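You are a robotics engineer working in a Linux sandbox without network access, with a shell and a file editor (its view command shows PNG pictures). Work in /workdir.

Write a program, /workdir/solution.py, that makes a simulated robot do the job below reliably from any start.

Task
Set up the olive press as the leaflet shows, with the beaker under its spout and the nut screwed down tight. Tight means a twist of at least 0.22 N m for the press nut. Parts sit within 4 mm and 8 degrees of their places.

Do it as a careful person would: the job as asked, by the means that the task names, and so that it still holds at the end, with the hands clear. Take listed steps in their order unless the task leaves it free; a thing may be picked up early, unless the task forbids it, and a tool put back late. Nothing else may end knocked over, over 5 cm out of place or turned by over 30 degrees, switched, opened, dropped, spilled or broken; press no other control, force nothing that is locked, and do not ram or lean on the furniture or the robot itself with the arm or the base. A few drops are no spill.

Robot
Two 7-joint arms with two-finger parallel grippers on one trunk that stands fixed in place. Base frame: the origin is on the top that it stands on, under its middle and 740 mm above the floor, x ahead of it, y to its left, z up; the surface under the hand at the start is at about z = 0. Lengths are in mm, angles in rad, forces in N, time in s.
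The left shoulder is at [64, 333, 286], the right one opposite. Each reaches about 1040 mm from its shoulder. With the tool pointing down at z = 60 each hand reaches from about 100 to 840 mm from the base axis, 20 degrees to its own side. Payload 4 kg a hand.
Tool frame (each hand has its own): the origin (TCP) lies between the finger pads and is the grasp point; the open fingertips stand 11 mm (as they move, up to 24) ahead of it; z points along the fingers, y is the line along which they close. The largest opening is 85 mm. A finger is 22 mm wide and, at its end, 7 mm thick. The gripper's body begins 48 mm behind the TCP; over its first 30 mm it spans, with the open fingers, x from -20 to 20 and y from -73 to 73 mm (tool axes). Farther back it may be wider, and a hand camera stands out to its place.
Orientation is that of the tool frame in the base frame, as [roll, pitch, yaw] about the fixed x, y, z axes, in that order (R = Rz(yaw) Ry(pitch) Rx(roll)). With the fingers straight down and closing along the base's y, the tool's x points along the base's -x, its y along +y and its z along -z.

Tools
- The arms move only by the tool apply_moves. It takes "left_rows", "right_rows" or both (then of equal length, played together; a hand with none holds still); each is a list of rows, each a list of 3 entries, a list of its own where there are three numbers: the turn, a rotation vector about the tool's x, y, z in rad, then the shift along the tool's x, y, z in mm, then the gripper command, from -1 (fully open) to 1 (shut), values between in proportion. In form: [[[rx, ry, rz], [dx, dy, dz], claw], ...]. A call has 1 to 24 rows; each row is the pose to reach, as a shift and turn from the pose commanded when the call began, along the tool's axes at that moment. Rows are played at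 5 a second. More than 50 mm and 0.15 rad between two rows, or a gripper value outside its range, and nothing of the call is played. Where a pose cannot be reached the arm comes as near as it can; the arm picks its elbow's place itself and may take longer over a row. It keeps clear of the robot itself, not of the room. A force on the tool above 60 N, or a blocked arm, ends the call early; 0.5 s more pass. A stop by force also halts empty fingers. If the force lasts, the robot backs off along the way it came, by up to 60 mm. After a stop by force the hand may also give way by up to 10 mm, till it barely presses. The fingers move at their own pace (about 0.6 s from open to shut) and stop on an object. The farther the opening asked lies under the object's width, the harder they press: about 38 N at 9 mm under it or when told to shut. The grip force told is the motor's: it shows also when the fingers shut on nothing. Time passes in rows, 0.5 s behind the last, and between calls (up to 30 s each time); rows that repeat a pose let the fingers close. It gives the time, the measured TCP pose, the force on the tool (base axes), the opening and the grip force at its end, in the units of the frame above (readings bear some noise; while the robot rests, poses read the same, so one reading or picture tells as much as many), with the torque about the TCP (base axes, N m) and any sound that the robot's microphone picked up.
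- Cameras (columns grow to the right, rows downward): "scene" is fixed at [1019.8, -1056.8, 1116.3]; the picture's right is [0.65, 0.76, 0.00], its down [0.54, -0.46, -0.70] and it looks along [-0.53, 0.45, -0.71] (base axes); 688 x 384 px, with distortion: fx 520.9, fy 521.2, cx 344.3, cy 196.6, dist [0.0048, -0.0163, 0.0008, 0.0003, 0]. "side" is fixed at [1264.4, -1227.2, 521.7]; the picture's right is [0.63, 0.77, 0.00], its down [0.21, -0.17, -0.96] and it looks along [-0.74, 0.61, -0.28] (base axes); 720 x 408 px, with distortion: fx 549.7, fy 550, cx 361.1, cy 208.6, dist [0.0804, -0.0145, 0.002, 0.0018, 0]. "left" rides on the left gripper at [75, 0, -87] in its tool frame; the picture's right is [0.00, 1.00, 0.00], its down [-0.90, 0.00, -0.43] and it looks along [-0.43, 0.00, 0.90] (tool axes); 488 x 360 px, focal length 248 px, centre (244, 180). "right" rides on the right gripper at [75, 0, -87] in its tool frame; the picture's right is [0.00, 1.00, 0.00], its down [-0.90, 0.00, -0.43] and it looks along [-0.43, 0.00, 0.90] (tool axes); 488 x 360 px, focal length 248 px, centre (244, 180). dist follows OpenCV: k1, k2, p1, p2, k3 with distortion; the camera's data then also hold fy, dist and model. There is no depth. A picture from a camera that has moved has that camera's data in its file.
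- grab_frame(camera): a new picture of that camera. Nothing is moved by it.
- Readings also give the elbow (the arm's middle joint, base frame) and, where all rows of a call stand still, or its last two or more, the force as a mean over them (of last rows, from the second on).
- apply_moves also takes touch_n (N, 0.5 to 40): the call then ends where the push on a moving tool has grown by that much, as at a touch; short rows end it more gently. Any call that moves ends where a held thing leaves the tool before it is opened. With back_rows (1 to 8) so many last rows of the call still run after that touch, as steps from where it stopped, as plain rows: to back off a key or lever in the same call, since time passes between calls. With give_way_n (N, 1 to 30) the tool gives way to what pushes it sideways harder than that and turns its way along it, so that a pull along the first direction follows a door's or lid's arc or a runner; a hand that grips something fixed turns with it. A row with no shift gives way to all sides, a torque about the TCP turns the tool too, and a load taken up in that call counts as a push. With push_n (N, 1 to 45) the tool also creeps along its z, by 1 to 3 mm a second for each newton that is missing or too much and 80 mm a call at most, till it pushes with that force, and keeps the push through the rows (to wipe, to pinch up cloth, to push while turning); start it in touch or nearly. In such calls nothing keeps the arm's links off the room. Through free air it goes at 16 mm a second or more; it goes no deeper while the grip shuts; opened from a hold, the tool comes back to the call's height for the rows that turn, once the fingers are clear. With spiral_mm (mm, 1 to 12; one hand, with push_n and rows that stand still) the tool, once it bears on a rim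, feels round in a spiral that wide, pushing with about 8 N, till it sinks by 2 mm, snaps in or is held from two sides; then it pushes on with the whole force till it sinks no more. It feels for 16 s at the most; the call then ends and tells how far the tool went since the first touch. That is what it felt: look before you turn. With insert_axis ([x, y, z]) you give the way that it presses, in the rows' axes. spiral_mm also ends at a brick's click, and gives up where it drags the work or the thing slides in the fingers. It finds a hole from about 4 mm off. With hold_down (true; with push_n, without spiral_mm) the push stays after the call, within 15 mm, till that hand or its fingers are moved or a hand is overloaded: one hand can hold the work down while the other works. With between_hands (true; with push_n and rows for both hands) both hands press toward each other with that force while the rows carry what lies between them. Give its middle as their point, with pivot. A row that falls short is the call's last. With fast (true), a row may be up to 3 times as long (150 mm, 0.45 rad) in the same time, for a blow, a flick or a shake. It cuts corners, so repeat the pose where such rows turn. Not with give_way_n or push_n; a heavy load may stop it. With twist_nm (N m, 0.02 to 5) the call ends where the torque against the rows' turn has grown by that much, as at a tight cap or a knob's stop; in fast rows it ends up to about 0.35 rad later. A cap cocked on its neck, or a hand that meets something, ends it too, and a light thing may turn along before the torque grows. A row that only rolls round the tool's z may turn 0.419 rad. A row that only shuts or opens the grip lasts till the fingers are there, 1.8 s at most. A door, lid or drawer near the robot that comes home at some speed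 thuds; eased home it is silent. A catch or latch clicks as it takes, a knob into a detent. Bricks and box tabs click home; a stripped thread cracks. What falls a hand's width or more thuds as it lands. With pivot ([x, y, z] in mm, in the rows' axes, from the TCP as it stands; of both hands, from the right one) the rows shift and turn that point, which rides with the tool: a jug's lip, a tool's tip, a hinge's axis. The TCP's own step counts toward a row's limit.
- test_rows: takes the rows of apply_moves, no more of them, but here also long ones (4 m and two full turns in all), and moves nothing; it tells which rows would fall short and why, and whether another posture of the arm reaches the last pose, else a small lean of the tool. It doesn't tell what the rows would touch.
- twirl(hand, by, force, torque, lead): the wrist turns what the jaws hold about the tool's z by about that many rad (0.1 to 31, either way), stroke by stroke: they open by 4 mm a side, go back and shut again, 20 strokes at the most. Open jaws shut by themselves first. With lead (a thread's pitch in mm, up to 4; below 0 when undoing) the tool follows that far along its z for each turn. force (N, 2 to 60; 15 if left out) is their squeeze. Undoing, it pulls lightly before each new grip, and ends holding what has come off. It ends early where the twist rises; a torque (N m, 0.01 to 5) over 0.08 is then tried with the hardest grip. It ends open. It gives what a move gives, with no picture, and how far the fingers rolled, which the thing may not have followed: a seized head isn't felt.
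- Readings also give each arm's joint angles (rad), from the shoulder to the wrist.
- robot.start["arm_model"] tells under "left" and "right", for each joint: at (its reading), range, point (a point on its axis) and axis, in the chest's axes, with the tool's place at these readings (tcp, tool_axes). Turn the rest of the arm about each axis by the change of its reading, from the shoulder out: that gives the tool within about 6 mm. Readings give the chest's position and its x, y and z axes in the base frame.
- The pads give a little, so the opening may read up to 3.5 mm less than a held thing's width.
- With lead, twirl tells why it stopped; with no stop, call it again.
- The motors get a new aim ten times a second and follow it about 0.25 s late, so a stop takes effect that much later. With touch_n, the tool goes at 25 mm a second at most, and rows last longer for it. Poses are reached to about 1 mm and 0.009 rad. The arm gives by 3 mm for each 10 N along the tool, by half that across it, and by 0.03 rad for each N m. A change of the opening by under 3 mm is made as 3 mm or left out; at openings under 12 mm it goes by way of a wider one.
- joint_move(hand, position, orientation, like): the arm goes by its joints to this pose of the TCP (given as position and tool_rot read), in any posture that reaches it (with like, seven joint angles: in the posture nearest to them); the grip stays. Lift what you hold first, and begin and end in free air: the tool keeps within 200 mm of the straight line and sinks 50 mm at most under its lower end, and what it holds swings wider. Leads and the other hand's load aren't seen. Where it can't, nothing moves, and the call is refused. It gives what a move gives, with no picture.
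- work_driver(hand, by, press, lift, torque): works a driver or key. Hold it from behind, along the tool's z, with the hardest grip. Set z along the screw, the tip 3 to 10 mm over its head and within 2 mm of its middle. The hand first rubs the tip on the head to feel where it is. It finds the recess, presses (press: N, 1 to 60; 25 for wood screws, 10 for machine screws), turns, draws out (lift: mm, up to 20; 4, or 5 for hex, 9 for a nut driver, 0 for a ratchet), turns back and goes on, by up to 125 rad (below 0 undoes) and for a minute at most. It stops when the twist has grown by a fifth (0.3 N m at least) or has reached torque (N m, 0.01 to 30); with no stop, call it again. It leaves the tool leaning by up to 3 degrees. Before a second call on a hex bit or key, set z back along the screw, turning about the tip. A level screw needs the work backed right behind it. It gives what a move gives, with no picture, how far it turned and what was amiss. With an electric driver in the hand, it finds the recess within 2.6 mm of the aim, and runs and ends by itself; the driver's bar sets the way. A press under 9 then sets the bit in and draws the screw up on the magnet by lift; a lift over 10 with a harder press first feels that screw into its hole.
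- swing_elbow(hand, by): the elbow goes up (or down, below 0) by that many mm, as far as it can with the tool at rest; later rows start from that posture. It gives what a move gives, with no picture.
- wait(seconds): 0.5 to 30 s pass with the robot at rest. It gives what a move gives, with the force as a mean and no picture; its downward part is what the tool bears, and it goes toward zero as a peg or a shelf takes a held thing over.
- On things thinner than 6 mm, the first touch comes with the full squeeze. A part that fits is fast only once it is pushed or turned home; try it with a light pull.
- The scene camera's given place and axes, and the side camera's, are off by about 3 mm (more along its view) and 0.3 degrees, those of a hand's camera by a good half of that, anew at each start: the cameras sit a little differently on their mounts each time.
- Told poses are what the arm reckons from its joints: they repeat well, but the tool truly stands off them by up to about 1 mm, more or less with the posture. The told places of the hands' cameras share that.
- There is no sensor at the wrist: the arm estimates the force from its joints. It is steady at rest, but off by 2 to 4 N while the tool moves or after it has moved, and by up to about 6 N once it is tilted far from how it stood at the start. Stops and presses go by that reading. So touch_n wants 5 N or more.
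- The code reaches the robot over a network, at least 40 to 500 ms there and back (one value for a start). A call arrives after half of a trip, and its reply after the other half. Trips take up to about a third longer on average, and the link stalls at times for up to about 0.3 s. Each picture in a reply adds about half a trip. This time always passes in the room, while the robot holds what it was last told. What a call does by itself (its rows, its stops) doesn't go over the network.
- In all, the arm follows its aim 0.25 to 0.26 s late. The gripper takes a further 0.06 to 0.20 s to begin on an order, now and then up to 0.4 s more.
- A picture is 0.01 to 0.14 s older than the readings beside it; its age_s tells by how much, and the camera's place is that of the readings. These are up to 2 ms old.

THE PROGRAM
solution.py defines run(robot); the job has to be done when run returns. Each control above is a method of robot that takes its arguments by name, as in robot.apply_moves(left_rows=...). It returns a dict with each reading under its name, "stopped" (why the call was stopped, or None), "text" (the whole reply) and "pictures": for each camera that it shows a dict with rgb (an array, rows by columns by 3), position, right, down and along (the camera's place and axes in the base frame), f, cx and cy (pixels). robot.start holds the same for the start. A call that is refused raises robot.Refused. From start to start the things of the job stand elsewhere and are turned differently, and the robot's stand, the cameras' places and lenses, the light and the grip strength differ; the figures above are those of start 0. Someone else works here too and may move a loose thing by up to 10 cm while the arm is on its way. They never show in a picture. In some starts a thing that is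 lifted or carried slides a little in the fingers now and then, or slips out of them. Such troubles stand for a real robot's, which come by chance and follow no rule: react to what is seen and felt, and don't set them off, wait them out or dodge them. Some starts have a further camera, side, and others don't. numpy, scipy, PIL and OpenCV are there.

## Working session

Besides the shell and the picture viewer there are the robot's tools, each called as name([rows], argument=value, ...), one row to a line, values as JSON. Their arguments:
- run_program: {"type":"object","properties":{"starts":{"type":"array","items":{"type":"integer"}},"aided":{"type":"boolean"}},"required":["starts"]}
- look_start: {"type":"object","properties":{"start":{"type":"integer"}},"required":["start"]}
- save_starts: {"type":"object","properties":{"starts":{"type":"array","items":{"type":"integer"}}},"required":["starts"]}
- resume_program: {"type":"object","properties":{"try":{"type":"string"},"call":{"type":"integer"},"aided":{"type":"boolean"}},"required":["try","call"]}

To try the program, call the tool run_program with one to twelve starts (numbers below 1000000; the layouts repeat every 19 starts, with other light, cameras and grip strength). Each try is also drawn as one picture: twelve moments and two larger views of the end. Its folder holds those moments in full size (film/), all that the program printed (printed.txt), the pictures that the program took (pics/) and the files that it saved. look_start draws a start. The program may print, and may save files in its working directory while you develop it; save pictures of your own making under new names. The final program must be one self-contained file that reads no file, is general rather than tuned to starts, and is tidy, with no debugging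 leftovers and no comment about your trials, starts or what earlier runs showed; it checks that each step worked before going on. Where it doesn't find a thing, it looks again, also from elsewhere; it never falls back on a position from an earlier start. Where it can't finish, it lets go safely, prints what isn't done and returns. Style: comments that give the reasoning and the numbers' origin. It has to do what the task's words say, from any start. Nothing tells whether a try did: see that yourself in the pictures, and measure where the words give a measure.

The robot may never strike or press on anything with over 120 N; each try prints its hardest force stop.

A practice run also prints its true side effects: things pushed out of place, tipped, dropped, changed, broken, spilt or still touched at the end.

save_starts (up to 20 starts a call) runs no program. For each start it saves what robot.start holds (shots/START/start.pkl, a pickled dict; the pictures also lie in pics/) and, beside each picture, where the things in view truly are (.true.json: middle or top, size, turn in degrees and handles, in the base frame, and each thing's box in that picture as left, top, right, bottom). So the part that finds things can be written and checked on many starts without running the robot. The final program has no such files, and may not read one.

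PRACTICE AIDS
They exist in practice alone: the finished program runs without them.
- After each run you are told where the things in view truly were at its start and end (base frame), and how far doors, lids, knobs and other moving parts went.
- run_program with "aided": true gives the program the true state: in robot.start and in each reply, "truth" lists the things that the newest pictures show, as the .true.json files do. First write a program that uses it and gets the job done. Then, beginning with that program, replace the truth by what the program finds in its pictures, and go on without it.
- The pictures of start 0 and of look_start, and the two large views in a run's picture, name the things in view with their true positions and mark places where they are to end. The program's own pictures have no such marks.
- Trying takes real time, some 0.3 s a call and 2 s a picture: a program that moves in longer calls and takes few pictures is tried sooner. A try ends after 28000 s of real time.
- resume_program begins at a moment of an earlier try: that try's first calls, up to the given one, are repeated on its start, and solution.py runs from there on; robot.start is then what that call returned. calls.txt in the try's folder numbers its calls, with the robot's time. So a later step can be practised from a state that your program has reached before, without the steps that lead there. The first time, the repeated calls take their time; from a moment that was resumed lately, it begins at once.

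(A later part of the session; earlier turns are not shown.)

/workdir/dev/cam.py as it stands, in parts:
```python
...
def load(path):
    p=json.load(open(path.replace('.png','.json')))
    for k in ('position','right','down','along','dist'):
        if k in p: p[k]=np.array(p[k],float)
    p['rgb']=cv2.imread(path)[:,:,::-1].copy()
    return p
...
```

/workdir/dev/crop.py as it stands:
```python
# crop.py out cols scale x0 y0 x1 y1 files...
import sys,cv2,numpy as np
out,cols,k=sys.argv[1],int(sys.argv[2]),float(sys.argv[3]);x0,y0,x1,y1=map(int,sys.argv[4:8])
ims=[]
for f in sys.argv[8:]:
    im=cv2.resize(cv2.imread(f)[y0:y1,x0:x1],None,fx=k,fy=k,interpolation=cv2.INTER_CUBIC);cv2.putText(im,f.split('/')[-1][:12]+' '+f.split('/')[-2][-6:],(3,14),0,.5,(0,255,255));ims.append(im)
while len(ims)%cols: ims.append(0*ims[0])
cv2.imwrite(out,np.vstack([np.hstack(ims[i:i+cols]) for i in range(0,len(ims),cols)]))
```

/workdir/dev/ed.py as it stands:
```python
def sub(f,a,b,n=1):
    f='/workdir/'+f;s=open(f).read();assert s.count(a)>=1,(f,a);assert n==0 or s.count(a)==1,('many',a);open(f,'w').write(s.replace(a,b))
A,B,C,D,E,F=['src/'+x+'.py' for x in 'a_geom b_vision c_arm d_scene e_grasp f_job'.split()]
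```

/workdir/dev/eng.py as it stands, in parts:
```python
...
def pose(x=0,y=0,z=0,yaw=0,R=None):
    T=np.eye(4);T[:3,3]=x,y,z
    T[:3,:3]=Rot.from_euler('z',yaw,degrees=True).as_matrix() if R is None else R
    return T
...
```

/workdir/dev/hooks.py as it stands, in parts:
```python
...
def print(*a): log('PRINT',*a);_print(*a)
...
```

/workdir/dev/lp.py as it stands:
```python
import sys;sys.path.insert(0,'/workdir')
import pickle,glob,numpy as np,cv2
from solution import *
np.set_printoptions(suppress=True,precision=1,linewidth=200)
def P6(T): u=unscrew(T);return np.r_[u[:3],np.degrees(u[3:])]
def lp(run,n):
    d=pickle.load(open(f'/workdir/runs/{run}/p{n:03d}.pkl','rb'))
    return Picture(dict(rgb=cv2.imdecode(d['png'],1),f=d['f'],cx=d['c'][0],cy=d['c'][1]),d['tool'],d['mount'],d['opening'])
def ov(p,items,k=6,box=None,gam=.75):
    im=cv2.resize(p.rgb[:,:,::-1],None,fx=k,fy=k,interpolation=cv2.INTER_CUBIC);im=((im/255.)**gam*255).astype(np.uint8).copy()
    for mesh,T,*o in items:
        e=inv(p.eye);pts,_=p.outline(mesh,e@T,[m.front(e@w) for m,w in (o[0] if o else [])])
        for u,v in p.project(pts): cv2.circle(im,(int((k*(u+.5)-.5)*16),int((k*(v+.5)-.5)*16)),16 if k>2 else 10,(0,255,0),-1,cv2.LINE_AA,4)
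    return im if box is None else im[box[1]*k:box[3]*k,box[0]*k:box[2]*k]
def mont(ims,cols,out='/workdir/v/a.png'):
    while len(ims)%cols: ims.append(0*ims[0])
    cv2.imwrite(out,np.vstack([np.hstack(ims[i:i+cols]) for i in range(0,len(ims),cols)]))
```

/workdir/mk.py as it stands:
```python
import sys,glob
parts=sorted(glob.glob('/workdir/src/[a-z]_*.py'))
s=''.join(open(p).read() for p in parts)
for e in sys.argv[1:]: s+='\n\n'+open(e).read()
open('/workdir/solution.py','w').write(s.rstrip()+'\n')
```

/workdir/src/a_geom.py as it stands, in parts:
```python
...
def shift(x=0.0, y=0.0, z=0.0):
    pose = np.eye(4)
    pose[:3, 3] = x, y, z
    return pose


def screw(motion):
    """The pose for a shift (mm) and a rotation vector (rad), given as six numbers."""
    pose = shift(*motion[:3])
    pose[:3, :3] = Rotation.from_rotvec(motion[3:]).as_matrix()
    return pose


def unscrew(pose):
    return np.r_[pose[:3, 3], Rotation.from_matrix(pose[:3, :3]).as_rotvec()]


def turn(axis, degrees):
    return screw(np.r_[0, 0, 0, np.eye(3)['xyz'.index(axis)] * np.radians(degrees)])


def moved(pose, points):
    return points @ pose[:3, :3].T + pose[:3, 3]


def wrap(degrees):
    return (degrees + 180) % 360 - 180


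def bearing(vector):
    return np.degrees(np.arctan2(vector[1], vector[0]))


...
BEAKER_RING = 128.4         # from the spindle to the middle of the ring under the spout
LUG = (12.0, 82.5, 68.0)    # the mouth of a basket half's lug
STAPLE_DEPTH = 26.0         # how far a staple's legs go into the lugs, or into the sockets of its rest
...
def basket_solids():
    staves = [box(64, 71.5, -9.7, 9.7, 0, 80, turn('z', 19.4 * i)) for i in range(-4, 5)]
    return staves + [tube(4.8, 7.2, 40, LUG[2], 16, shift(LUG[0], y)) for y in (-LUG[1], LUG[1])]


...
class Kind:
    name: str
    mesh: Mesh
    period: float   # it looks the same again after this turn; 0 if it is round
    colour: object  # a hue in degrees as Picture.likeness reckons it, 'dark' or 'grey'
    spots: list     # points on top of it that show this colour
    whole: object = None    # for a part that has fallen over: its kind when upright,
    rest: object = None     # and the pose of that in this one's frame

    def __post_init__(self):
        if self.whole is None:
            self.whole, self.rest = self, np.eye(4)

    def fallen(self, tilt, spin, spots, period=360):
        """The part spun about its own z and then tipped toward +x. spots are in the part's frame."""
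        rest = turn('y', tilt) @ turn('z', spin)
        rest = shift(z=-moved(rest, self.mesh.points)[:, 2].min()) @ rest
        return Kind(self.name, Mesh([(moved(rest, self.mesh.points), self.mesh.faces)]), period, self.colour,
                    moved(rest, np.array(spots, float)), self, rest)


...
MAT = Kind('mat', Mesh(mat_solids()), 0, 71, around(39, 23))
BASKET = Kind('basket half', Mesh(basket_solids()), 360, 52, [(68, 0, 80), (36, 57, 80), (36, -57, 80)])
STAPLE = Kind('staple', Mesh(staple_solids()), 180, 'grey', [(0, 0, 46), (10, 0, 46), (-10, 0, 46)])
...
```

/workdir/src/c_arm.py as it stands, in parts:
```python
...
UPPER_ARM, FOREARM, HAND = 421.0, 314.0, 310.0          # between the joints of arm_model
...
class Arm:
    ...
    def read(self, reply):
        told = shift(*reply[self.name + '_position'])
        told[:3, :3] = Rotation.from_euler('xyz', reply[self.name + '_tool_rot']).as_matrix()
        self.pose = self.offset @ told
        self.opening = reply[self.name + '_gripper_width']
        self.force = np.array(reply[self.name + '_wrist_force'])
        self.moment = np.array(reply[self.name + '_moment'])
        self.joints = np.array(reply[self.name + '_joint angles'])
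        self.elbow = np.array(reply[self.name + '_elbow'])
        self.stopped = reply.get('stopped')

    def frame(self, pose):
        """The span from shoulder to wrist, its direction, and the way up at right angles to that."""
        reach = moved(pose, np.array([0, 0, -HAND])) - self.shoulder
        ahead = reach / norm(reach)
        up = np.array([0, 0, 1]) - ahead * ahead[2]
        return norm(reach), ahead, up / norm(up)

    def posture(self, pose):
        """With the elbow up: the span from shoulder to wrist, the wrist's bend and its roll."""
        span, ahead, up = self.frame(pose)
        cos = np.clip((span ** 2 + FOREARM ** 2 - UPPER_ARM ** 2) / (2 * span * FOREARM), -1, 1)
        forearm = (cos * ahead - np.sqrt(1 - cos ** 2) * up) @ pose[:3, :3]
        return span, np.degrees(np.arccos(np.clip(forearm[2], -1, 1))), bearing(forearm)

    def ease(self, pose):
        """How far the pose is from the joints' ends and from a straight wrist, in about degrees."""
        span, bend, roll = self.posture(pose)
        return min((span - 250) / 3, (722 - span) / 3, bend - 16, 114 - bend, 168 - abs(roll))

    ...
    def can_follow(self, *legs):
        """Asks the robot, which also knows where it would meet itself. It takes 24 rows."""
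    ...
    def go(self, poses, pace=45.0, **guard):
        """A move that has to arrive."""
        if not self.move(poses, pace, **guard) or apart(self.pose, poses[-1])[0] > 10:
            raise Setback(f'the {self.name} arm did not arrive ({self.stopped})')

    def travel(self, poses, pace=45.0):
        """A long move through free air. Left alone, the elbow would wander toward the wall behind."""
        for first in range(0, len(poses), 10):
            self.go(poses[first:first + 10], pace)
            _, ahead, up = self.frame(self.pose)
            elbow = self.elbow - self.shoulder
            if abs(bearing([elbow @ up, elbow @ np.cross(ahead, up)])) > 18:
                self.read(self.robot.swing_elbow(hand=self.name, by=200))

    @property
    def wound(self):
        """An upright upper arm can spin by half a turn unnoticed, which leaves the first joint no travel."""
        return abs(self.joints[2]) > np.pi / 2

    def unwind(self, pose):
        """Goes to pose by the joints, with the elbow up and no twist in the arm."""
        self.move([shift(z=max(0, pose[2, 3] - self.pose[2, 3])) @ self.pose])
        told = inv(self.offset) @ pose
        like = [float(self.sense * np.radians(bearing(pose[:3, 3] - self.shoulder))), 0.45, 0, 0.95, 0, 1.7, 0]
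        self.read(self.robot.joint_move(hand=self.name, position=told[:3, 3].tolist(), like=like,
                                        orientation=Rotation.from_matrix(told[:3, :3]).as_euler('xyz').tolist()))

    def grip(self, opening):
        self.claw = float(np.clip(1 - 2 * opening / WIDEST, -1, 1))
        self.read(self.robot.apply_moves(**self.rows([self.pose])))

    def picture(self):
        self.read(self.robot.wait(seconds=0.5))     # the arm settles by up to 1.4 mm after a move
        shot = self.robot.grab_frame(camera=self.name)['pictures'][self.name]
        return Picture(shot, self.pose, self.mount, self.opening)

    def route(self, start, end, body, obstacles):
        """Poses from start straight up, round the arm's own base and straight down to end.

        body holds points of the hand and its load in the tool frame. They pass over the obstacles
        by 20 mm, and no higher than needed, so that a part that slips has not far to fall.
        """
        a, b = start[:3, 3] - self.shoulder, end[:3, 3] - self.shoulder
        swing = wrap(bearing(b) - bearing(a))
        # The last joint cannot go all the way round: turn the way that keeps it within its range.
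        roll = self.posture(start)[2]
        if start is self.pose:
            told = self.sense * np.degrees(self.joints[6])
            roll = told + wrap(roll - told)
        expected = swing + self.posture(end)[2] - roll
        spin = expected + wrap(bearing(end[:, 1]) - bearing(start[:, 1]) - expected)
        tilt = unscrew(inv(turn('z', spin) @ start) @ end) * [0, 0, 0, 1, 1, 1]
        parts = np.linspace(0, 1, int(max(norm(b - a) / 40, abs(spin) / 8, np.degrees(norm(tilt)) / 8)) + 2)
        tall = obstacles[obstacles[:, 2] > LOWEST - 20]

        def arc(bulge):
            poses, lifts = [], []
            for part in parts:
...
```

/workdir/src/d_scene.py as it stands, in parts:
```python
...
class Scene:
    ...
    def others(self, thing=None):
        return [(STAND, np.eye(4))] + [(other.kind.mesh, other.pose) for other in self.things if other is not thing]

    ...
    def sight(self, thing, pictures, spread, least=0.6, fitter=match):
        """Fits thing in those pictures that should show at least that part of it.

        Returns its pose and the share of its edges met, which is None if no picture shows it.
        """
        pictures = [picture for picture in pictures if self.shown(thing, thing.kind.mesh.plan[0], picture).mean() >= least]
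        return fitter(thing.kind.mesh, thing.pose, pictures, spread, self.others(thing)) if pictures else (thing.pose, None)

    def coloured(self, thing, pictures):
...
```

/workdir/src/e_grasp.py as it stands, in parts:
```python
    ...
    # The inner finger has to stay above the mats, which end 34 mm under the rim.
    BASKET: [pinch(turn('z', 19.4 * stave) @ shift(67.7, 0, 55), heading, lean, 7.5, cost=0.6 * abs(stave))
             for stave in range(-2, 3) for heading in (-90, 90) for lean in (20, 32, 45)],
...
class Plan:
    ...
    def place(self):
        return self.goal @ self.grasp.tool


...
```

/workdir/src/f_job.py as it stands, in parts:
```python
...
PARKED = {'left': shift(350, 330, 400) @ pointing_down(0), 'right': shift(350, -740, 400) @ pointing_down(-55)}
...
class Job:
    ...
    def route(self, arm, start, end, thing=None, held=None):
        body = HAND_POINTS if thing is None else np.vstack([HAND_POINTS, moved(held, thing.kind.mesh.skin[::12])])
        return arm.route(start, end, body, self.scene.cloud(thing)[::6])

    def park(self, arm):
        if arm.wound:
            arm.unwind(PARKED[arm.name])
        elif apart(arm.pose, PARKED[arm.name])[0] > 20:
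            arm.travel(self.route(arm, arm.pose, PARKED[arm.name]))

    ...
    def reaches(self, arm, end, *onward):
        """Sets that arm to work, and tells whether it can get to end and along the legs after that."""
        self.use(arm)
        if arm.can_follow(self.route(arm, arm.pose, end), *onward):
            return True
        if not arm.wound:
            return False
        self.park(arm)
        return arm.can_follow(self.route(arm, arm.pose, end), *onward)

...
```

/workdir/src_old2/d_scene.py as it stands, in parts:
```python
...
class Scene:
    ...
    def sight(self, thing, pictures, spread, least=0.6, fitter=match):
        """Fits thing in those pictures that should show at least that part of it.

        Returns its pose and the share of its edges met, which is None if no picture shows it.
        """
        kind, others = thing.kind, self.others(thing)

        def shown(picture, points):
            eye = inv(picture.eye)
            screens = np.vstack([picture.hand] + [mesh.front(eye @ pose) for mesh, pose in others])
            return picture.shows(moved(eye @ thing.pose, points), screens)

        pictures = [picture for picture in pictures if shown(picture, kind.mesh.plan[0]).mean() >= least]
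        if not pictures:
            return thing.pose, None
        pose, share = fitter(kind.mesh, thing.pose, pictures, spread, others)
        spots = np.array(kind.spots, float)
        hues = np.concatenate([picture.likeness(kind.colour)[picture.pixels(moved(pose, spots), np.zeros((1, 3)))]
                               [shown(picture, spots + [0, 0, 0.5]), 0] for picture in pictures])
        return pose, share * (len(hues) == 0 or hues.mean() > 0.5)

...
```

```bash
cd /workdir; sed -n '/STATE 3/,$p' runs/019_start53/log.txt | cut -c1-230; tail -45 runs/019_start53/joints.txt
```

```text
[219 430s] STATE 3
[223 438s] plan basket half left at [194.7 -98.6   0.4] lean 20 room 20.0/8.9 ease 14/26
[233 456s]   held [-0.1  0.2  0.1  0.4  0.3 -0.3] share [84 85 85 85 85] w 8.8
[236 463s]   held [-0.3 -0.   0.4  0.9 -0.   0.1] share [84 85 86 86 86] w 8.8
[239 471s]   held [-0.5 -0.1  0.5  1.  -0.   0.2] share [86 87 86 86 87] w 8.8
[247 486s]   inspect basket half fresh [   0.5    0.4   75.3    0.1    0.  -179.8] misfit 0.8 share [92 93 92 92 94] 
[250 496s] plan basket half right at [ 207.6 -533.9    0.1] lean 20 room 20.0/8.5 ease 4/27
[260 513s]   held [ 0.3 -0.1 -0.  -0.5  0.6  0.5] share [67 66 67 66 64] w 9.2
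[264 528s]   held [ 0.3 -0.1 -0.  -0.5  0.6  0.5] share [58 59 60 59 60] w 9.2
[264 528s] PRINT Setback: the basket half does not sit in the fingers as it should.
[269 551s]     r 11 {'touch_n': 9.0} [ 152.7 -496.1   82. ] F [-1.3  1.1  2.3] el [  40. -494.  673.] w 9.2 27.9 stopped in row 11 (right hand): the force on the tool changed by as mu
[277 561s]   inspect basket half other [   0.5    0.4   75.3    0.1    0.  -179.8] misfit 0.8 share [58 59 60 59 60] 
[288 575s] plan basket half right at [ 209.  -534.7    0.5] lean 20 room 20.0/8.5 ease 3/20
[298 596s]   held [ 0.2 -0.1  0.4 -0.4  0.3  0.6] share [63 63 64 63 62] w 8.8
[303 614s]   held [ 0.4 -0.3  0.6 -0.4 -0.3  0.7] share [62 62 63 63 62] w 8.8
[304 618s]     r 24 {'touch_n': 9.0} [ 307.9 -273.   231.8] F [-0.7 -0.3 -3.1] el [  14. -234.  693.] w 9.2 27.8 stopped in row 10 (right hand): the force on the tool changed by as mu
[307 621s]   held [ 1.1 -0.2  0.1 -0.3 -4.   0.6] share [59 66 67 66 68] w 9.2
[308 625s]     r 24 {'touch_n': 9.0} [ 306.1 -269.1  235.5] F [-1.7  0.7 -0.5] el [   1. -208.  685.] w 9.2 27.5 stopped in row 8 (right hand): the force on the tool changed by as muc
[311 629s]   held [ 1.3 -0.3 -0.1 -0.2 -4.5  0.6] share [65 64 64 65 65] w 9.2
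[312 632s]     r 24 {'touch_n': 9.0} [ 308.7 -274.7  235. ] F [-0.2 -1.1 -2.8] el [   2. -201.  682.] w 9.2 28.0 stopped in row 6 (right hand): the force on the tool changed by as muc
[313 634s] PRINT Setback: the basket half catches on something.
[316 645s] STATE 4
[316 645s] PRINT Stopped: the right arm did not arrive (None). Not done: basket, staples, half plates, lower blocks, upper blocks, thrust disc, nut, tightening.
[318 648s] PRINT The arms are not parked: the right arm did not arrive (None).
262 apply r [ 313 -295  258] [  19    2   -9  118   18   70 -126] [  77 -330  706]
263 wait r [ 314 -295  258] [  19    2   -9  118   18   70 -126] [  76 -330  706]
265 apply r [ 314 -295  258] [  19    2   -9  118   18   70 -126] [  76 -330  706]
266 apply r [ 384 -492  182] [-38   7  -9 130  -7  24  16] [  95 -365  704]
267 apply r [ 153 -497  182] [-93   5 -11 132 -14  57 143] [  52 -367  705]
268 apply r [ 153 -496  111] [-96  17 -15 138 -15  39 146] [  41 -453  688]
269 apply r [ 153 -496   82] [-95  23 -15 141 -15  31 146] [  40 -494  673]
270 apply r [ 153 -496   82] [-95  23 -15 141 -15  31 146] [  40 -494  673]
271 apply r [ 153 -496  114] [-96  17 -15 138 -15  40 145] [  42 -449  689]
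272 apply r [ 153 -496  114] [-96  17 -15 138 -15  40 145] [  42 -449  689]
273 apply r [ 153 -496  114] [-96  17 -15 138 -15  40 145] [  42 -450  689]
274 apply r [ 153 -496  114] [-96  17 -15 138 -15  40 145] [  42 -449  689]
275 apply r [ 153 -496  114] [-96  17 -15 138 -15  40 145] [  42 -449  689]
276 wait r [ 153 -496  114] [-96  17 -15 138 -15  40 145] [  42 -449  689]
279 apply r [ 152 -528  211] [-94  -8 -15 134 -12  51  70] [  58 -266  702]
280 apply r [ 149 -556  266] [-101   -6  -28  119   -3   66    5] [  63 -284  704]
281 wait r [ 149 -556  267] [-101   -6  -28  119   -3   66    5] [  63 -283  704]
284 apply r [ 143 -416  268] [-91 -29 -21 131 -10  76  30] [  59 -122  652]
285 swing r [ 143 -417  268] [-81 -27 -17 131  -8  75  23] [  24 -138  658]
286 wait r [ 143 -417  268] [-81 -28 -17 131  -8  75  23] [  24 -137  658]
289 apply r [ 150 -475  169] [-55  -6  23 143 -14  46 112] [  32 -301  705]
290 apply r [ 144 -518  114] [-69  20  15 132 -18  48 169] [ 108 -468  681]
291 wait r [ 144 -518  114] [-68  20  15 132 -18  48 169] [ 108 -467  681]
293 apply r [ 144 -518  114] [-68  20  15 132 -18  48 169] [ 108 -467  681]
294 apply r [ 143 -517   82] [-82  25  -2 134 -13  39 163] [  80 -508  666]
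295 apply r [ 143 -517   82] [-81  25  -2 134 -13  40 163] [  81 -508  667]
296 apply r [ 143 -517  112] [-84  20  -4 132 -11  46 160] [  71 -476  680]
297 wait r [ 144 -517  112] [-84  20  -4 132 -11  46 160] [  71 -476  680]
299 apply r [ 328 -463  182] [-55   0 -15 138 -28  29  64] [  56 -334  707]
300 apply r [ 309 -273  258] [-72 -34 -71 120 -15  65 -62] [ -22 -105  632]
301 swing r [ 309 -272  258] [-61 -11 -84 120  10  63 -97] [   9 -259  698]
302 wait r [ 309 -273  259] [-61 -11 -84 120  10  63 -97] [   8 -259  697]
304 apply r [ 308 -273  232] [-71 -14 -91 123   7  57 -94] [  14 -234  693]
305 apply r [ 307 -273  240] [-67 -13 -88 122   8  59 -95] [  11 -243  695]
306 wait r [ 307 -273  240] [-67 -13 -88 122   8  59 -95] [  10 -243  695]
308 apply r [ 306 -269  236] [-69 -18 -92 123   7  58 -96] [   1 -208  685]
309 apply r [ 305 -270  243] [-67 -17 -89 122   8  59 -96] [  -3 -215  686]
310 wait r [ 306 -270  243] [-67 -17 -89 122   8  59 -96] [  -2 -214  686]
312 apply r [ 309 -275  235] [-71 -19 -92 123   7  57 -95] [   2 -201  682]
313 apply r [ 308 -274  243] [-68 -18 -89 122   8  59 -95] [  -1 -208  684]
314 apply r [ 308 -274  243] [-68 -18 -90 122   8  59 -95] [  -1 -207  684]
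315 apply r [ 390 -496  181] [-177  -14 -124  131  -54   38   94] [ 163 -309  694]
316 apply r [ 359 -530  182] [-175  -40  -88  126  -66   80  132] [ 336 -297  602]
317 apply r [ 359 -530  182] [-175  -40  -88  126  -66   80  132] [ 335 -297  602]
318 apply r [ 359 -530  182] [-175  -39  -89  126  -65   79  131] [ 331 -297  607]
```

```bash
cd /workdir; grep -h UNWIND runs/019_*/log.txt | head; grep -h -B3 -A1 joint runs/019_*/joints.txt | head -20; python3 - <<'E'
import glob,re,numpy as np
for f in sorted(glob.glob('runs/019_*/joints.txt')):
    Q=[]
    for l in open(f):
        m=re.findall(r'\[([^\]]*)\]',l);w=l.split()
        if w[1]!='wait': Q.append((w[2]=='r',w[1]=='swing',*map(int,m[1].split())))
    Q=np.array(Q)
    print(f,len(Q),'swings',Q[:,1].sum(),[(a,[int((abs(Q[Q[:,0]==a,4])>t).sum()) for t in (25,35,50,70,90)]) for a in (1,0)])
E
sed -n 1,75p runs/019_start53/joints.txt | grep -v wait
```

```text
runs/019_start49/joints.txt 127 swings 9 [(1, [21, 5, 2, 0, 0]), (0, [9, 1, 0, 0, 0])]
runs/019_start50/joints.txt 118 swings 7 [(1, [21, 11, 3, 0, 0]), (0, [0, 0, 0, 0, 0])]
runs/019_start51/joints.txt 123 swings 5 [(1, [23, 11, 2, 0, 0]), (0, [6, 1, 0, 0, 0])]
runs/019_start52/joints.txt 121 swings 12 [(1, [29, 12, 4, 0, 0]), (0, [8, 4, 0, 0, 0])]
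runs/019_start53/joints.txt 184 swings 12 [(1, [30, 21, 15, 13, 4]), (0, [15, 2, 0, 0, 0])]
runs/019_start54/joints.txt 108 swings 4 [(1, [15, 6, 1, 0, 0]), (0, [6, 1, 0, 0, 0])]
1 apply r [ 407 -452  441] [  26   10   58   75   -9  100 -150] [ 135 -303  699]
4 apply l [459 -14 372] [ 36  31 -10  53   5  96 136] [238 207 647]
7 apply l [454 148 385] [28 16  4 73 -1 91 86] [167 280 690]
8 apply l [389 290 397] [22  2 16 88 -1 90 26] [ 79 328 706]
9 apply l [350 330 400] [19 -4 17 93  1 90 -2] [ 34 345 706]
11 apply r [ 380 -438  390] [ 24   3  47  89  -2  89 -88] [  88 -325  706]
12 apply r [ 351 -421  326] [ 25  -2  41 104   1  77 -17] [  55 -340  707]
13 apply r [ 345 -418  307] [ 25  -2  41 108   1  73  -1] [  54 -340  706]
17 apply r [ 296 -309  312] [ 25 -10  17 114   3  76 -98] [  -3 -367  700]
18 apply r [ 271 -283  313] [  26  -13   11  116    2   77 -127] [ -20 -375  697]
22 apply r [ 256 -296  313] [ 40 -17  21 118   6  78 -60] [ -28 -410  689]
23 apply r [ 248 -302  314] [ 52 -21  29 119  10  80 -19] [ -24 -448  681]
24 swing r [ 248 -302  314] [ 38 -18  20 119   6  78 -12] [ -39 -413  686]
28 apply r [ 264 -308  313] [ 56 -20  34 118  11  79  50] [ -12 -449  683]
29 swing r [ 263 -308  313] [ 45 -18  27 118   8  78  55] [ -23 -422  688]
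30 apply r [ 275 -313  314] [ 59 -19  39 117  12  79 104] [  -3 -448  685]
31 swing r [ 275 -313  314] [ 48 -16  32 117   9  78 109] [ -13 -420  691]
34 apply r [ 371 -435  351] [28  2 49 97 -1 82 78] [  78 -329  706]
35 apply r [ 382 -646  389] [ -7  27  67  70 -25  98  44] [ 255 -362  657]
36 swing r [ 384 -647  389] [-28  20  26  69  -8  93  29] [ 184 -403  681]
37 apply r [ 349 -740  400] [-39  28  33  55 -15 100  11] [ 215 -462  654]
38 swing r [ 349 -740  400] [-49  27  11  54  -5  99   3] [ 181 -479  660]
40 apply l [439  27 354] [ 41  27  14  64 -13  94 -62] [207 208 661]
41 apply l [ 290 -262  313] [  69   41   15   49  -24   84 -115] [166  76 604]
45 apply l [ 256 -225  299] [ 77  38   8  55   0  85 -59] [124  80 619]
46 apply l [ 230 -188  283] [66 18 -8 95  5 42 -4] [117 215 687]
50 apply l [ 228 -239  299] [ 62  42 -23  49  12  89  61] [195  84 600]
51 swing l [ 228 -239  299] [ 67  41 -11  50   3  89  65] [171  80 606]
52 apply l [ 224 -284  310] [ 75  42 -16  47  25  85 115] [138  59 598]
56 apply l [295 -91 308] [63 27 -5 72  9 85 63] [152 165 662]
57 apply l [283 107 307] [ 54   2  10 104   0  74   7] [ 75 319 706]
58 apply l [276 126 306] [ 54  -1  10 108   0  73   1] [ 61 338 707]
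62 apply l [377 -74 306] [57 29 10 69 -4 83  4] [175 162 654]
66 apply l [179 -74 307] [75 16  2 88 -1 76  1] [ 95 220 691]
69 apply l [366 230 385] [41  0 23 92  0 87  1] [ 67 331 707]
70 apply l [349 331 400] [32 -5 30 94  3 91 -3] [ 36 353 705]
72 apply r [ 346 -418  318] [-23  -1  -6 105   0  75   0] [  54 -333  707]
73 apply r [ 344 -418  306] [-23   0  -5 107   0  73   1] [  55 -334  707]
77 apply r [ 377 -676  307] [-42  22   8  79  -3  79   3] [ 175 -441  675]
81 apply r [ 178 -673  307] [-55   8  19  98  -3  74   3] [  91 -384  702]
85 apply r [ 148 -647  323] [-54   8  11  96  11  84  55] [  93 -384  702]
89 apply r [ 207 -716  111] [-73  29  -6 109   4  42 125] [ 113 -527  654]
92 apply r [ 207 -716  111] [-73  29  -6 109   4  42 125] [ 113 -527  654]
93 apply r [ 206 -715   44] [-73  37  -5 112   6  31 124] [ 130 -572  623]
94 apply r [ 206 -715   45] [-73  37  -5 112   6  31 124] [ 130 -572  623]
95 apply r [ 207 -716   74] [-73  33  -6 111   5  36 124] [ 121 -552  638]
98 apply r [ 407 -413  145] [-16  19  -2 117   0  43  29] [ 193 -373  683]
99 apply r [ 397 -300  144] [  4  17  -1 121   0  41  -5] [ 186 -326  687]
102 apply r [ 388 -300   63] [  4  28  -1 128   0  24  -5] [ 255 -321  658]
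103 apply r [ 374 -300   63] [  5  26  -1 131   0  21  -5] [ 247 -320  663]
106 apply r [ 373 -299   62] [  5  27  -1 130   0  22  -6] [ 250 -320  661]
107 apply r [ 374 -300   60] [  5  27  -1 131   0  21  -5] [ 250 -320  661]
108 apply r [ 374 -300   60] [  5  27  -1 131   0  21  -5] [ 250 -320  661]
109 apply r [ 373 -300   92] [  5  22  -1 129   0  28  -5] [ 216 -323  677]
110 apply r [ 373 -300  111] [  5  19  -1 128   0  32  -5] [ 196 -324  684]
```

```bash
cd /workdir; python3 dev/crop.py v/a.png 2 1 0 0 976 720 runs/019_start53/o260_held.jpg runs/019_start53/o303_held.jpg runs/019_start53/o307_held.jpg runs/019_start53/o236_held.jpg
```

```text
(no output)
```

View /workdir/v/a.png

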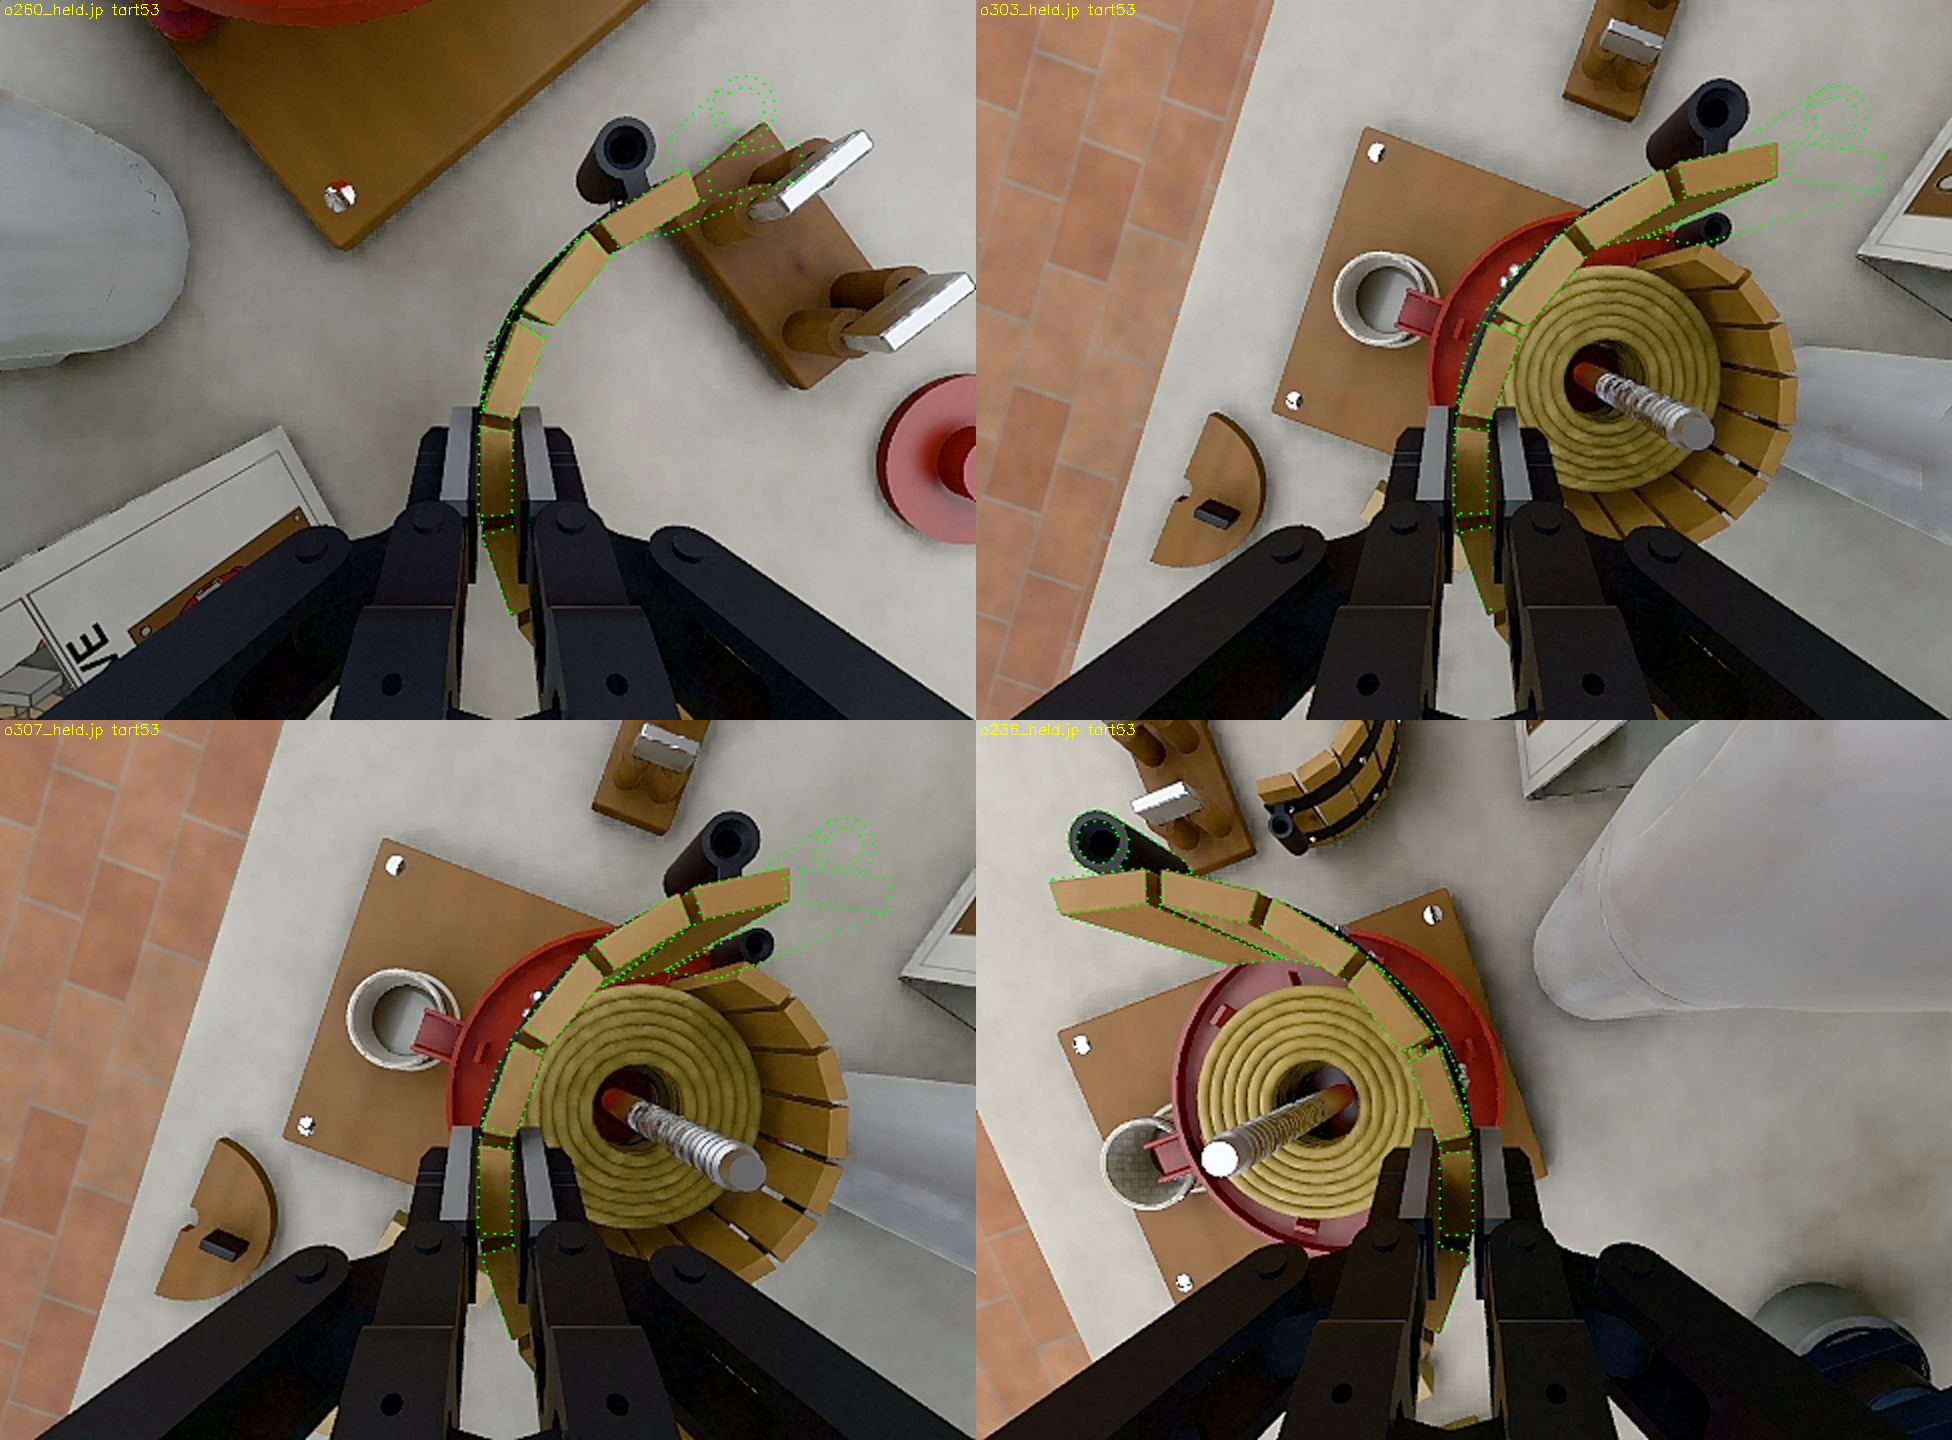

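```bash
cd /workdir; export OMP_NUM_THREADS=1; export PYTHONPATH=$PYTHONPATH:dev; python3 - <<'E'
from ed import *
sub(A,"    whole: object = None    # for","    doubles: tuple = ()     # turns after which most of its edges match again\n    whole: object = None    # for")
sub(A,"moved(rest, np.array(spots, float)), self, rest)","moved(rest, np.array(spots, float)), (), self, rest)")
sub(A,"[(68, 0, 80), (36, 57, 80), (36, -57, 80)])","[(68, 0, 80), (36, 57, 80), (36, -57, 80)], (-STAVE, STAVE))")
sub(A,"turn('z', 19.4 * i)","turn('z', STAVE * i)")
sub(A,"LUG = (12.0","STAVE = 19.4                # degrees from one stave of the basket to the next\nLUG = (12.0")
sub(E,"19.4 * stave","STAVE * stave",0)
sub(D,"        return fitter(thing.kind.mesh, thing.pose, pictures, spread, self.others(thing)) if pictures else (thing.pose, None)\n",
'''        if not pictures:
            return thing.pose, None
        starts = [thing.pose] + [thing.pose @ turn('z', angle) for angle in thing.kind.doubles if thing.loose]
        return max((fitter(thing.kind.mesh, start, pictures, spread, self.others(thing)) for start in starts),
                   key=lambda result: result[1])
''')
s=open('/workdir/'+C).read()
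a=s.index("    def travel(");b=s.index("    def grip(")
s=s[:a]+'''    def travel(self, poses, pace=45.0):
        """A long move through free air.

        Left alone, the elbow would wander toward the wall behind, and an upright upper arm would
        spin until the first joint is at its end. Both show as a twist of the third joint.
        """
        for first in range(0, len(poses), 6):
            self.go(poses[first:first + 6], pace)
            if abs(self.joints[2]) > 0.5:
                self.untwist()

    def untwist(self):
        """Brings the elbow straight above the line from shoulder to wrist, with the tool in its place."""
        span, ahead, forearm = self.frame(self.pose)
        _, bend, roll = self.posture(self.pose)
        upper = span * ahead - FOREARM * forearm
        level = np.array([ahead[0], ahead[1], 0]) / norm(ahead[:2])
        hinge, wrist = np.cross([0, 0, 1], level), np.cross(forearm, self.pose[:3, 2])
        twist = bearing([hinge @ wrist, np.cross(hinge, wrist) @ forearm])
        like = np.radians([self.sense * bearing(ahead), bearing([upper[2], upper @ level]), 0,
                           np.degrees(self.joints[3]), -self.sense * twist, bend, self.sense * self.nearest(roll)])
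        told = inv(self.offset) @ self.pose
        self.read(self.robot.joint_move(hand=self.name, position=told[:3, 3].tolist(), like=like.tolist(),
                                        orientation=Rotation.from_matrix(told[:3, :3]).as_euler('xyz').tolist()))

    def nearest(self, roll):
        """That roll of the wrist, give or take the full turn that brings it next to the present one."""
        told = self.sense * np.degrees(self.joints[6])
        return told + wrap(roll - told)

'''+s[b:]
a=s.index("    def frame(");b=s.index("    def ease(")
s=s[:a]+'''    def frame(self, pose):
        """With the elbow up: the span from shoulder to wrist, its direction, and that of the forearm."""
        reach = moved(pose, np.array([0, 0, -HAND])) - self.shoulder
        span, ahead = norm(reach), reach / norm(reach)
        up = np.array([0, 0, 1]) - ahead * ahead[2]
        cos = np.clip((span ** 2 + FOREARM ** 2 - UPPER_ARM ** 2) / (2 * span * FOREARM), -1, 1)
        return span, ahead, cos * ahead - np.sqrt(1 - cos ** 2) * up / norm(up)

    def posture(self, pose):
        """That span, the wrist's bend and its roll."""
        span, _, forearm = self.frame(pose)
        forearm = forearm @ pose[:3, :3]
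        return span, np.degrees(np.arccos(np.clip(forearm[2], -1, 1))), bearing(forearm)

'''+s[b:]
open('/workdir/'+C,'w').write(s)
sub(C,'''        roll = self.posture(start)[2]
        if start is self.pose:
            told = self.sense * np.degrees(self.joints[6])
            roll = told + wrap(roll - told)
''','''        roll = self.posture(start)[2]
        roll = self.nearest(roll) if start is self.pose else roll
''')
sub(C,"        self.elbow = np.array(reply[self.name + '_elbow'])\n","")
sub(C,"        self.moment = np.array(reply[self.name + '_moment'])\n","")
sub(F,'''        if arm.wound:
            arm.unwind(PARKED[arm.name])
        elif apart''','''        if apart''')
sub(F,'''        if arm.can_follow(self.route(arm, arm.pose, end), *onward):
            return True
        if not arm.wound:
            return False
        self.park(arm)
''','')
E
python3 mk.py; cat > dev/t_un.py <<'E'
from lp import *
import re,types
st=pickle.load(open('/workdir/shots/0/start.pkl','rb'))
def fk(a,q):
    m=st['arm_model'][a];T=np.eye(4)
    for p,ax,q0,qq in zip(m['point'],m['axis'],m['at'],q): T=T@shift(*p)@screw(np.r_[0,0,0,np.array(ax)*(qq-q0)])@shift(*-np.array(p))
    t=shift(*m['tcp']);t[:3,:3]=np.array(m['tool_axes']).T
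    u,_,v=np.linalg.svd(t[:3,:3]);t[:3,:3]=u@v
    return shift(*st['chest position'])@T@t
def ik(a,T,q):
    q=np.array(q)
    for _ in range(8):
        F=fk(a,q);W=np.r_[1,1,1,300,300,300];e=unscrew(inv(F)@T)*W
        J=np.array([unscrew(inv(F)@fk(a,q+1e-4*d))*W/1e-4 for d in np.eye(7)]).T
        q=q+J.T@np.linalg.solve(J@J.T+25*np.eye(6),e)
    return q
class R:
    start=st
    def joint_move(s,**k): s.like=k['like'];return st
if __name__=='__main__':
  out=[]
  for f in sorted(glob.glob('/workdir/runs/019_*/joints.txt')):
    for l in open(f):
        m=re.findall(r'\[([^\]]*)\]',l);w=l.split();q=np.radians([int(x) for x in m[1].split()]);a='right' if w[2]=='r' else 'left'
        if w[1]!='apply' or abs(q[2])<.5: continue
        r=R();arm=Arm(r,a);T=arm.pose=fk(a,q);arm.joints=q;arm.untwist();like=np.array(r.like);q2=ik(a,T,like)
        D=np.array([fk(a,q+(q2-q)*t)[:3,3]-T[:3,3] for t in np.linspace(0,1,9)])
        out.append((abs(np.degrees(q[2])),a[0],np.degrees(q).round(),np.degrees(like).round(),abs(np.degrees(q2-like)).max().round(),norm(D,axis=1).max().round(),D[:,2].min().round()))
  out.sort(key=lambda e:e[0])
  for o in out[::4]+out[-3:]: print(*o[1:])
E
python3 dev/t_un.py
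```

```text
r [ -37.   41.   29.  115.   -2.   38. -117.] [ -57.   39.    0.  115.   25.   42. -144.] 1.0 10.0 -4.0
l [35.  3. 29. 88. -1. 89. 25.] [ 8.  3.  0. 88.  0. 89. 23.] 1.0 1.0 -0.0
r [ 52. -21.  29. 119.  10.  80. -19.] [  7. -16.   0. 119.  -0.  78.   0.] 1.0 4.0 0.0
r [-19.  22. -30. 127.  20.  33. -27.] [  5.  19.   0. 127.  -0.  31.  -6.] 1.0 6.0 -3.0
l [32. -5. 30. 94.  3. 91. -3.] [-1. -3.  0. 94.  1. 91.  0.] 1.0 1.0 -0.0
r [-39.  28.  31.  55. -14. 100.  10.] [-54.  27.   0.  55.   0.  99.   0.] 1.0 4.0 -4.0
r [-28.  24.  31.  79. -12.  81.  11.] [-48.  23.   0.  79.   0.  80.  -0.] 1.0 5.0 -4.0
r [-39.  28.  32.  55. -15. 100.  10.] [-55.  27.   0.  55.  -0.  99.  -0.] 1.0 5.0 -5.0
l [50.  1. 32. 92.  0. 88.  1.] [19.  2.  0. 92.  1. 88. -0.] 1.0 0.0 -0.0
r [  9.   5.  33.  98.  -3.  79. -85.] [-21.   5.   0.  98.  -0.  79. -89.] 1.0 1.0 -1.0
r [ 30.  39. -34. 129.  31.  69. -20.] [ 55.  33.   0. 129.  19.  60.   1.] 1.0 6.0 -0.0
r [10. 20. 34. 84.  0. 98. 30.] [-13.  19.   0.  84.   7.  99.  19.] 1.0 3.0 -3.0
l [ 37.  51. -34.  97. -42.  21. 105.] [ 58.  45.   0.  97. -75.  40. 127.] 1.0 25.0 -19.0
r [-38.  29.  35.  55. -16. 101.  11.] [-55.  28.   0.  55.   0. 100.  -0.] 1.0 6.0 -6.0
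r [ 59. -20.  36. 118.  12.  79.  54.] [  6. -14.   0. 118.   0.  77.  75.] 1.0 7.0 0.0
r [-42.  13.  37. 111.  -9.  60.   4.] [-72.  12.   0. 111.  -0.  59.  -7.] 1.0 4.0 -3.0
r [ 26.  27. -38. 125.  24.  81. -10.] [ 55.  22.   0. 125.  17.  75.   6.] 1.0 3.0 -1.0
r [ 23.  19. -40. 121.  21.  90.  -3.] [ 55.  14.   0. 121.  17.  86.   9.] 1.0 2.0 -1.0
r [ 20.  18. -41. 118.  19.  95.   4.] [ 53.  13.   0. 118.  15.  91.  16.] 1.0 1.0 -1.0
r [ 25.  -2.  41. 104.   1.  77. -17.] [-17.  -0.   0. 104.  -0.  77. -16.] 1.0 1.0 0.0
r [-28.  23. -42. 120.  22.  44. -28.] [  5.  17.   0. 120.  -0.  41.  -5.] 1.0 11.0 -7.0
r [21.  2. 42. 97. -1. 82. 78.] [-19.   3.   0.  97.   0.  82.  76.] 1.0 1.0 -1.0
l [49. -7. 44. 94.  4. 91. -6.] [-1. -4.  0. 94. -1. 91.  0.] 1.0 4.0 0.0
l [53. -7. 46. 94.  6. 91. -7.] [ 1. -3.  0. 94.  1. 91. -1.] 1.0 4.0 -0.0
r [ 24.   3.  47.  89.  -2.  89. -88.] [-19.   3.   0.  89.   0.  89. -92.] 1.0 1.0 -1.0
r [-32.  31.  50.  56. -24. 102.  16.] [-56.  27.   0.  56.  -0.  98.  -1.] 1.0 12.0 -12.0
r [-35.  33.  57. 114. -39.  55. -42.] [-74.  24.   0. 114.  -6.  44. -76.] 1.0 27.0 -17.0
r [ -8.  25.  61.  70. -22.  96.  41.] [-44.  19.   0.  70.   0.  92.  21.] 1.0 17.0 -16.0
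r [ -7.  27.  67.  70. -25.  98.  44.] [-45.  19.   0.  70.  -0.  93.  21.] 2.0 21.0 -20.0
r [-67. -13. -88. 122.   8.  59. -95.] [  36.    0.    0.  122.   21.   64. -117.] 2.0 19.0 0.0
r [-68. -18. -89. 122.   8.  59. -95.] [  41.    2.    0.  122.   25.   66. -123.] 2.0 27.0 0.0
r [-69. -18. -92. 123.   7.  58. -96.] [  42.    3.    0.  123.   24.   65. -125.] 2.0 29.0 -0.0
r [-69. -18. -92. 123.   7.  58. -96.] [  42.    3.    0.  123.   24.   65. -125.] 2.0 29.0 -0.0
r [-71. -19. -92. 123.   7.  57. -95.] [  41.    3.    0.  123.   26.   64. -125.] 2.0 31.0 -0.0
r [-177.  -14. -124.  131.  -54.   38.   94.] [-40.   8.   0. 131. -37.  26.  72.] 1.0 65.0 0.0
```

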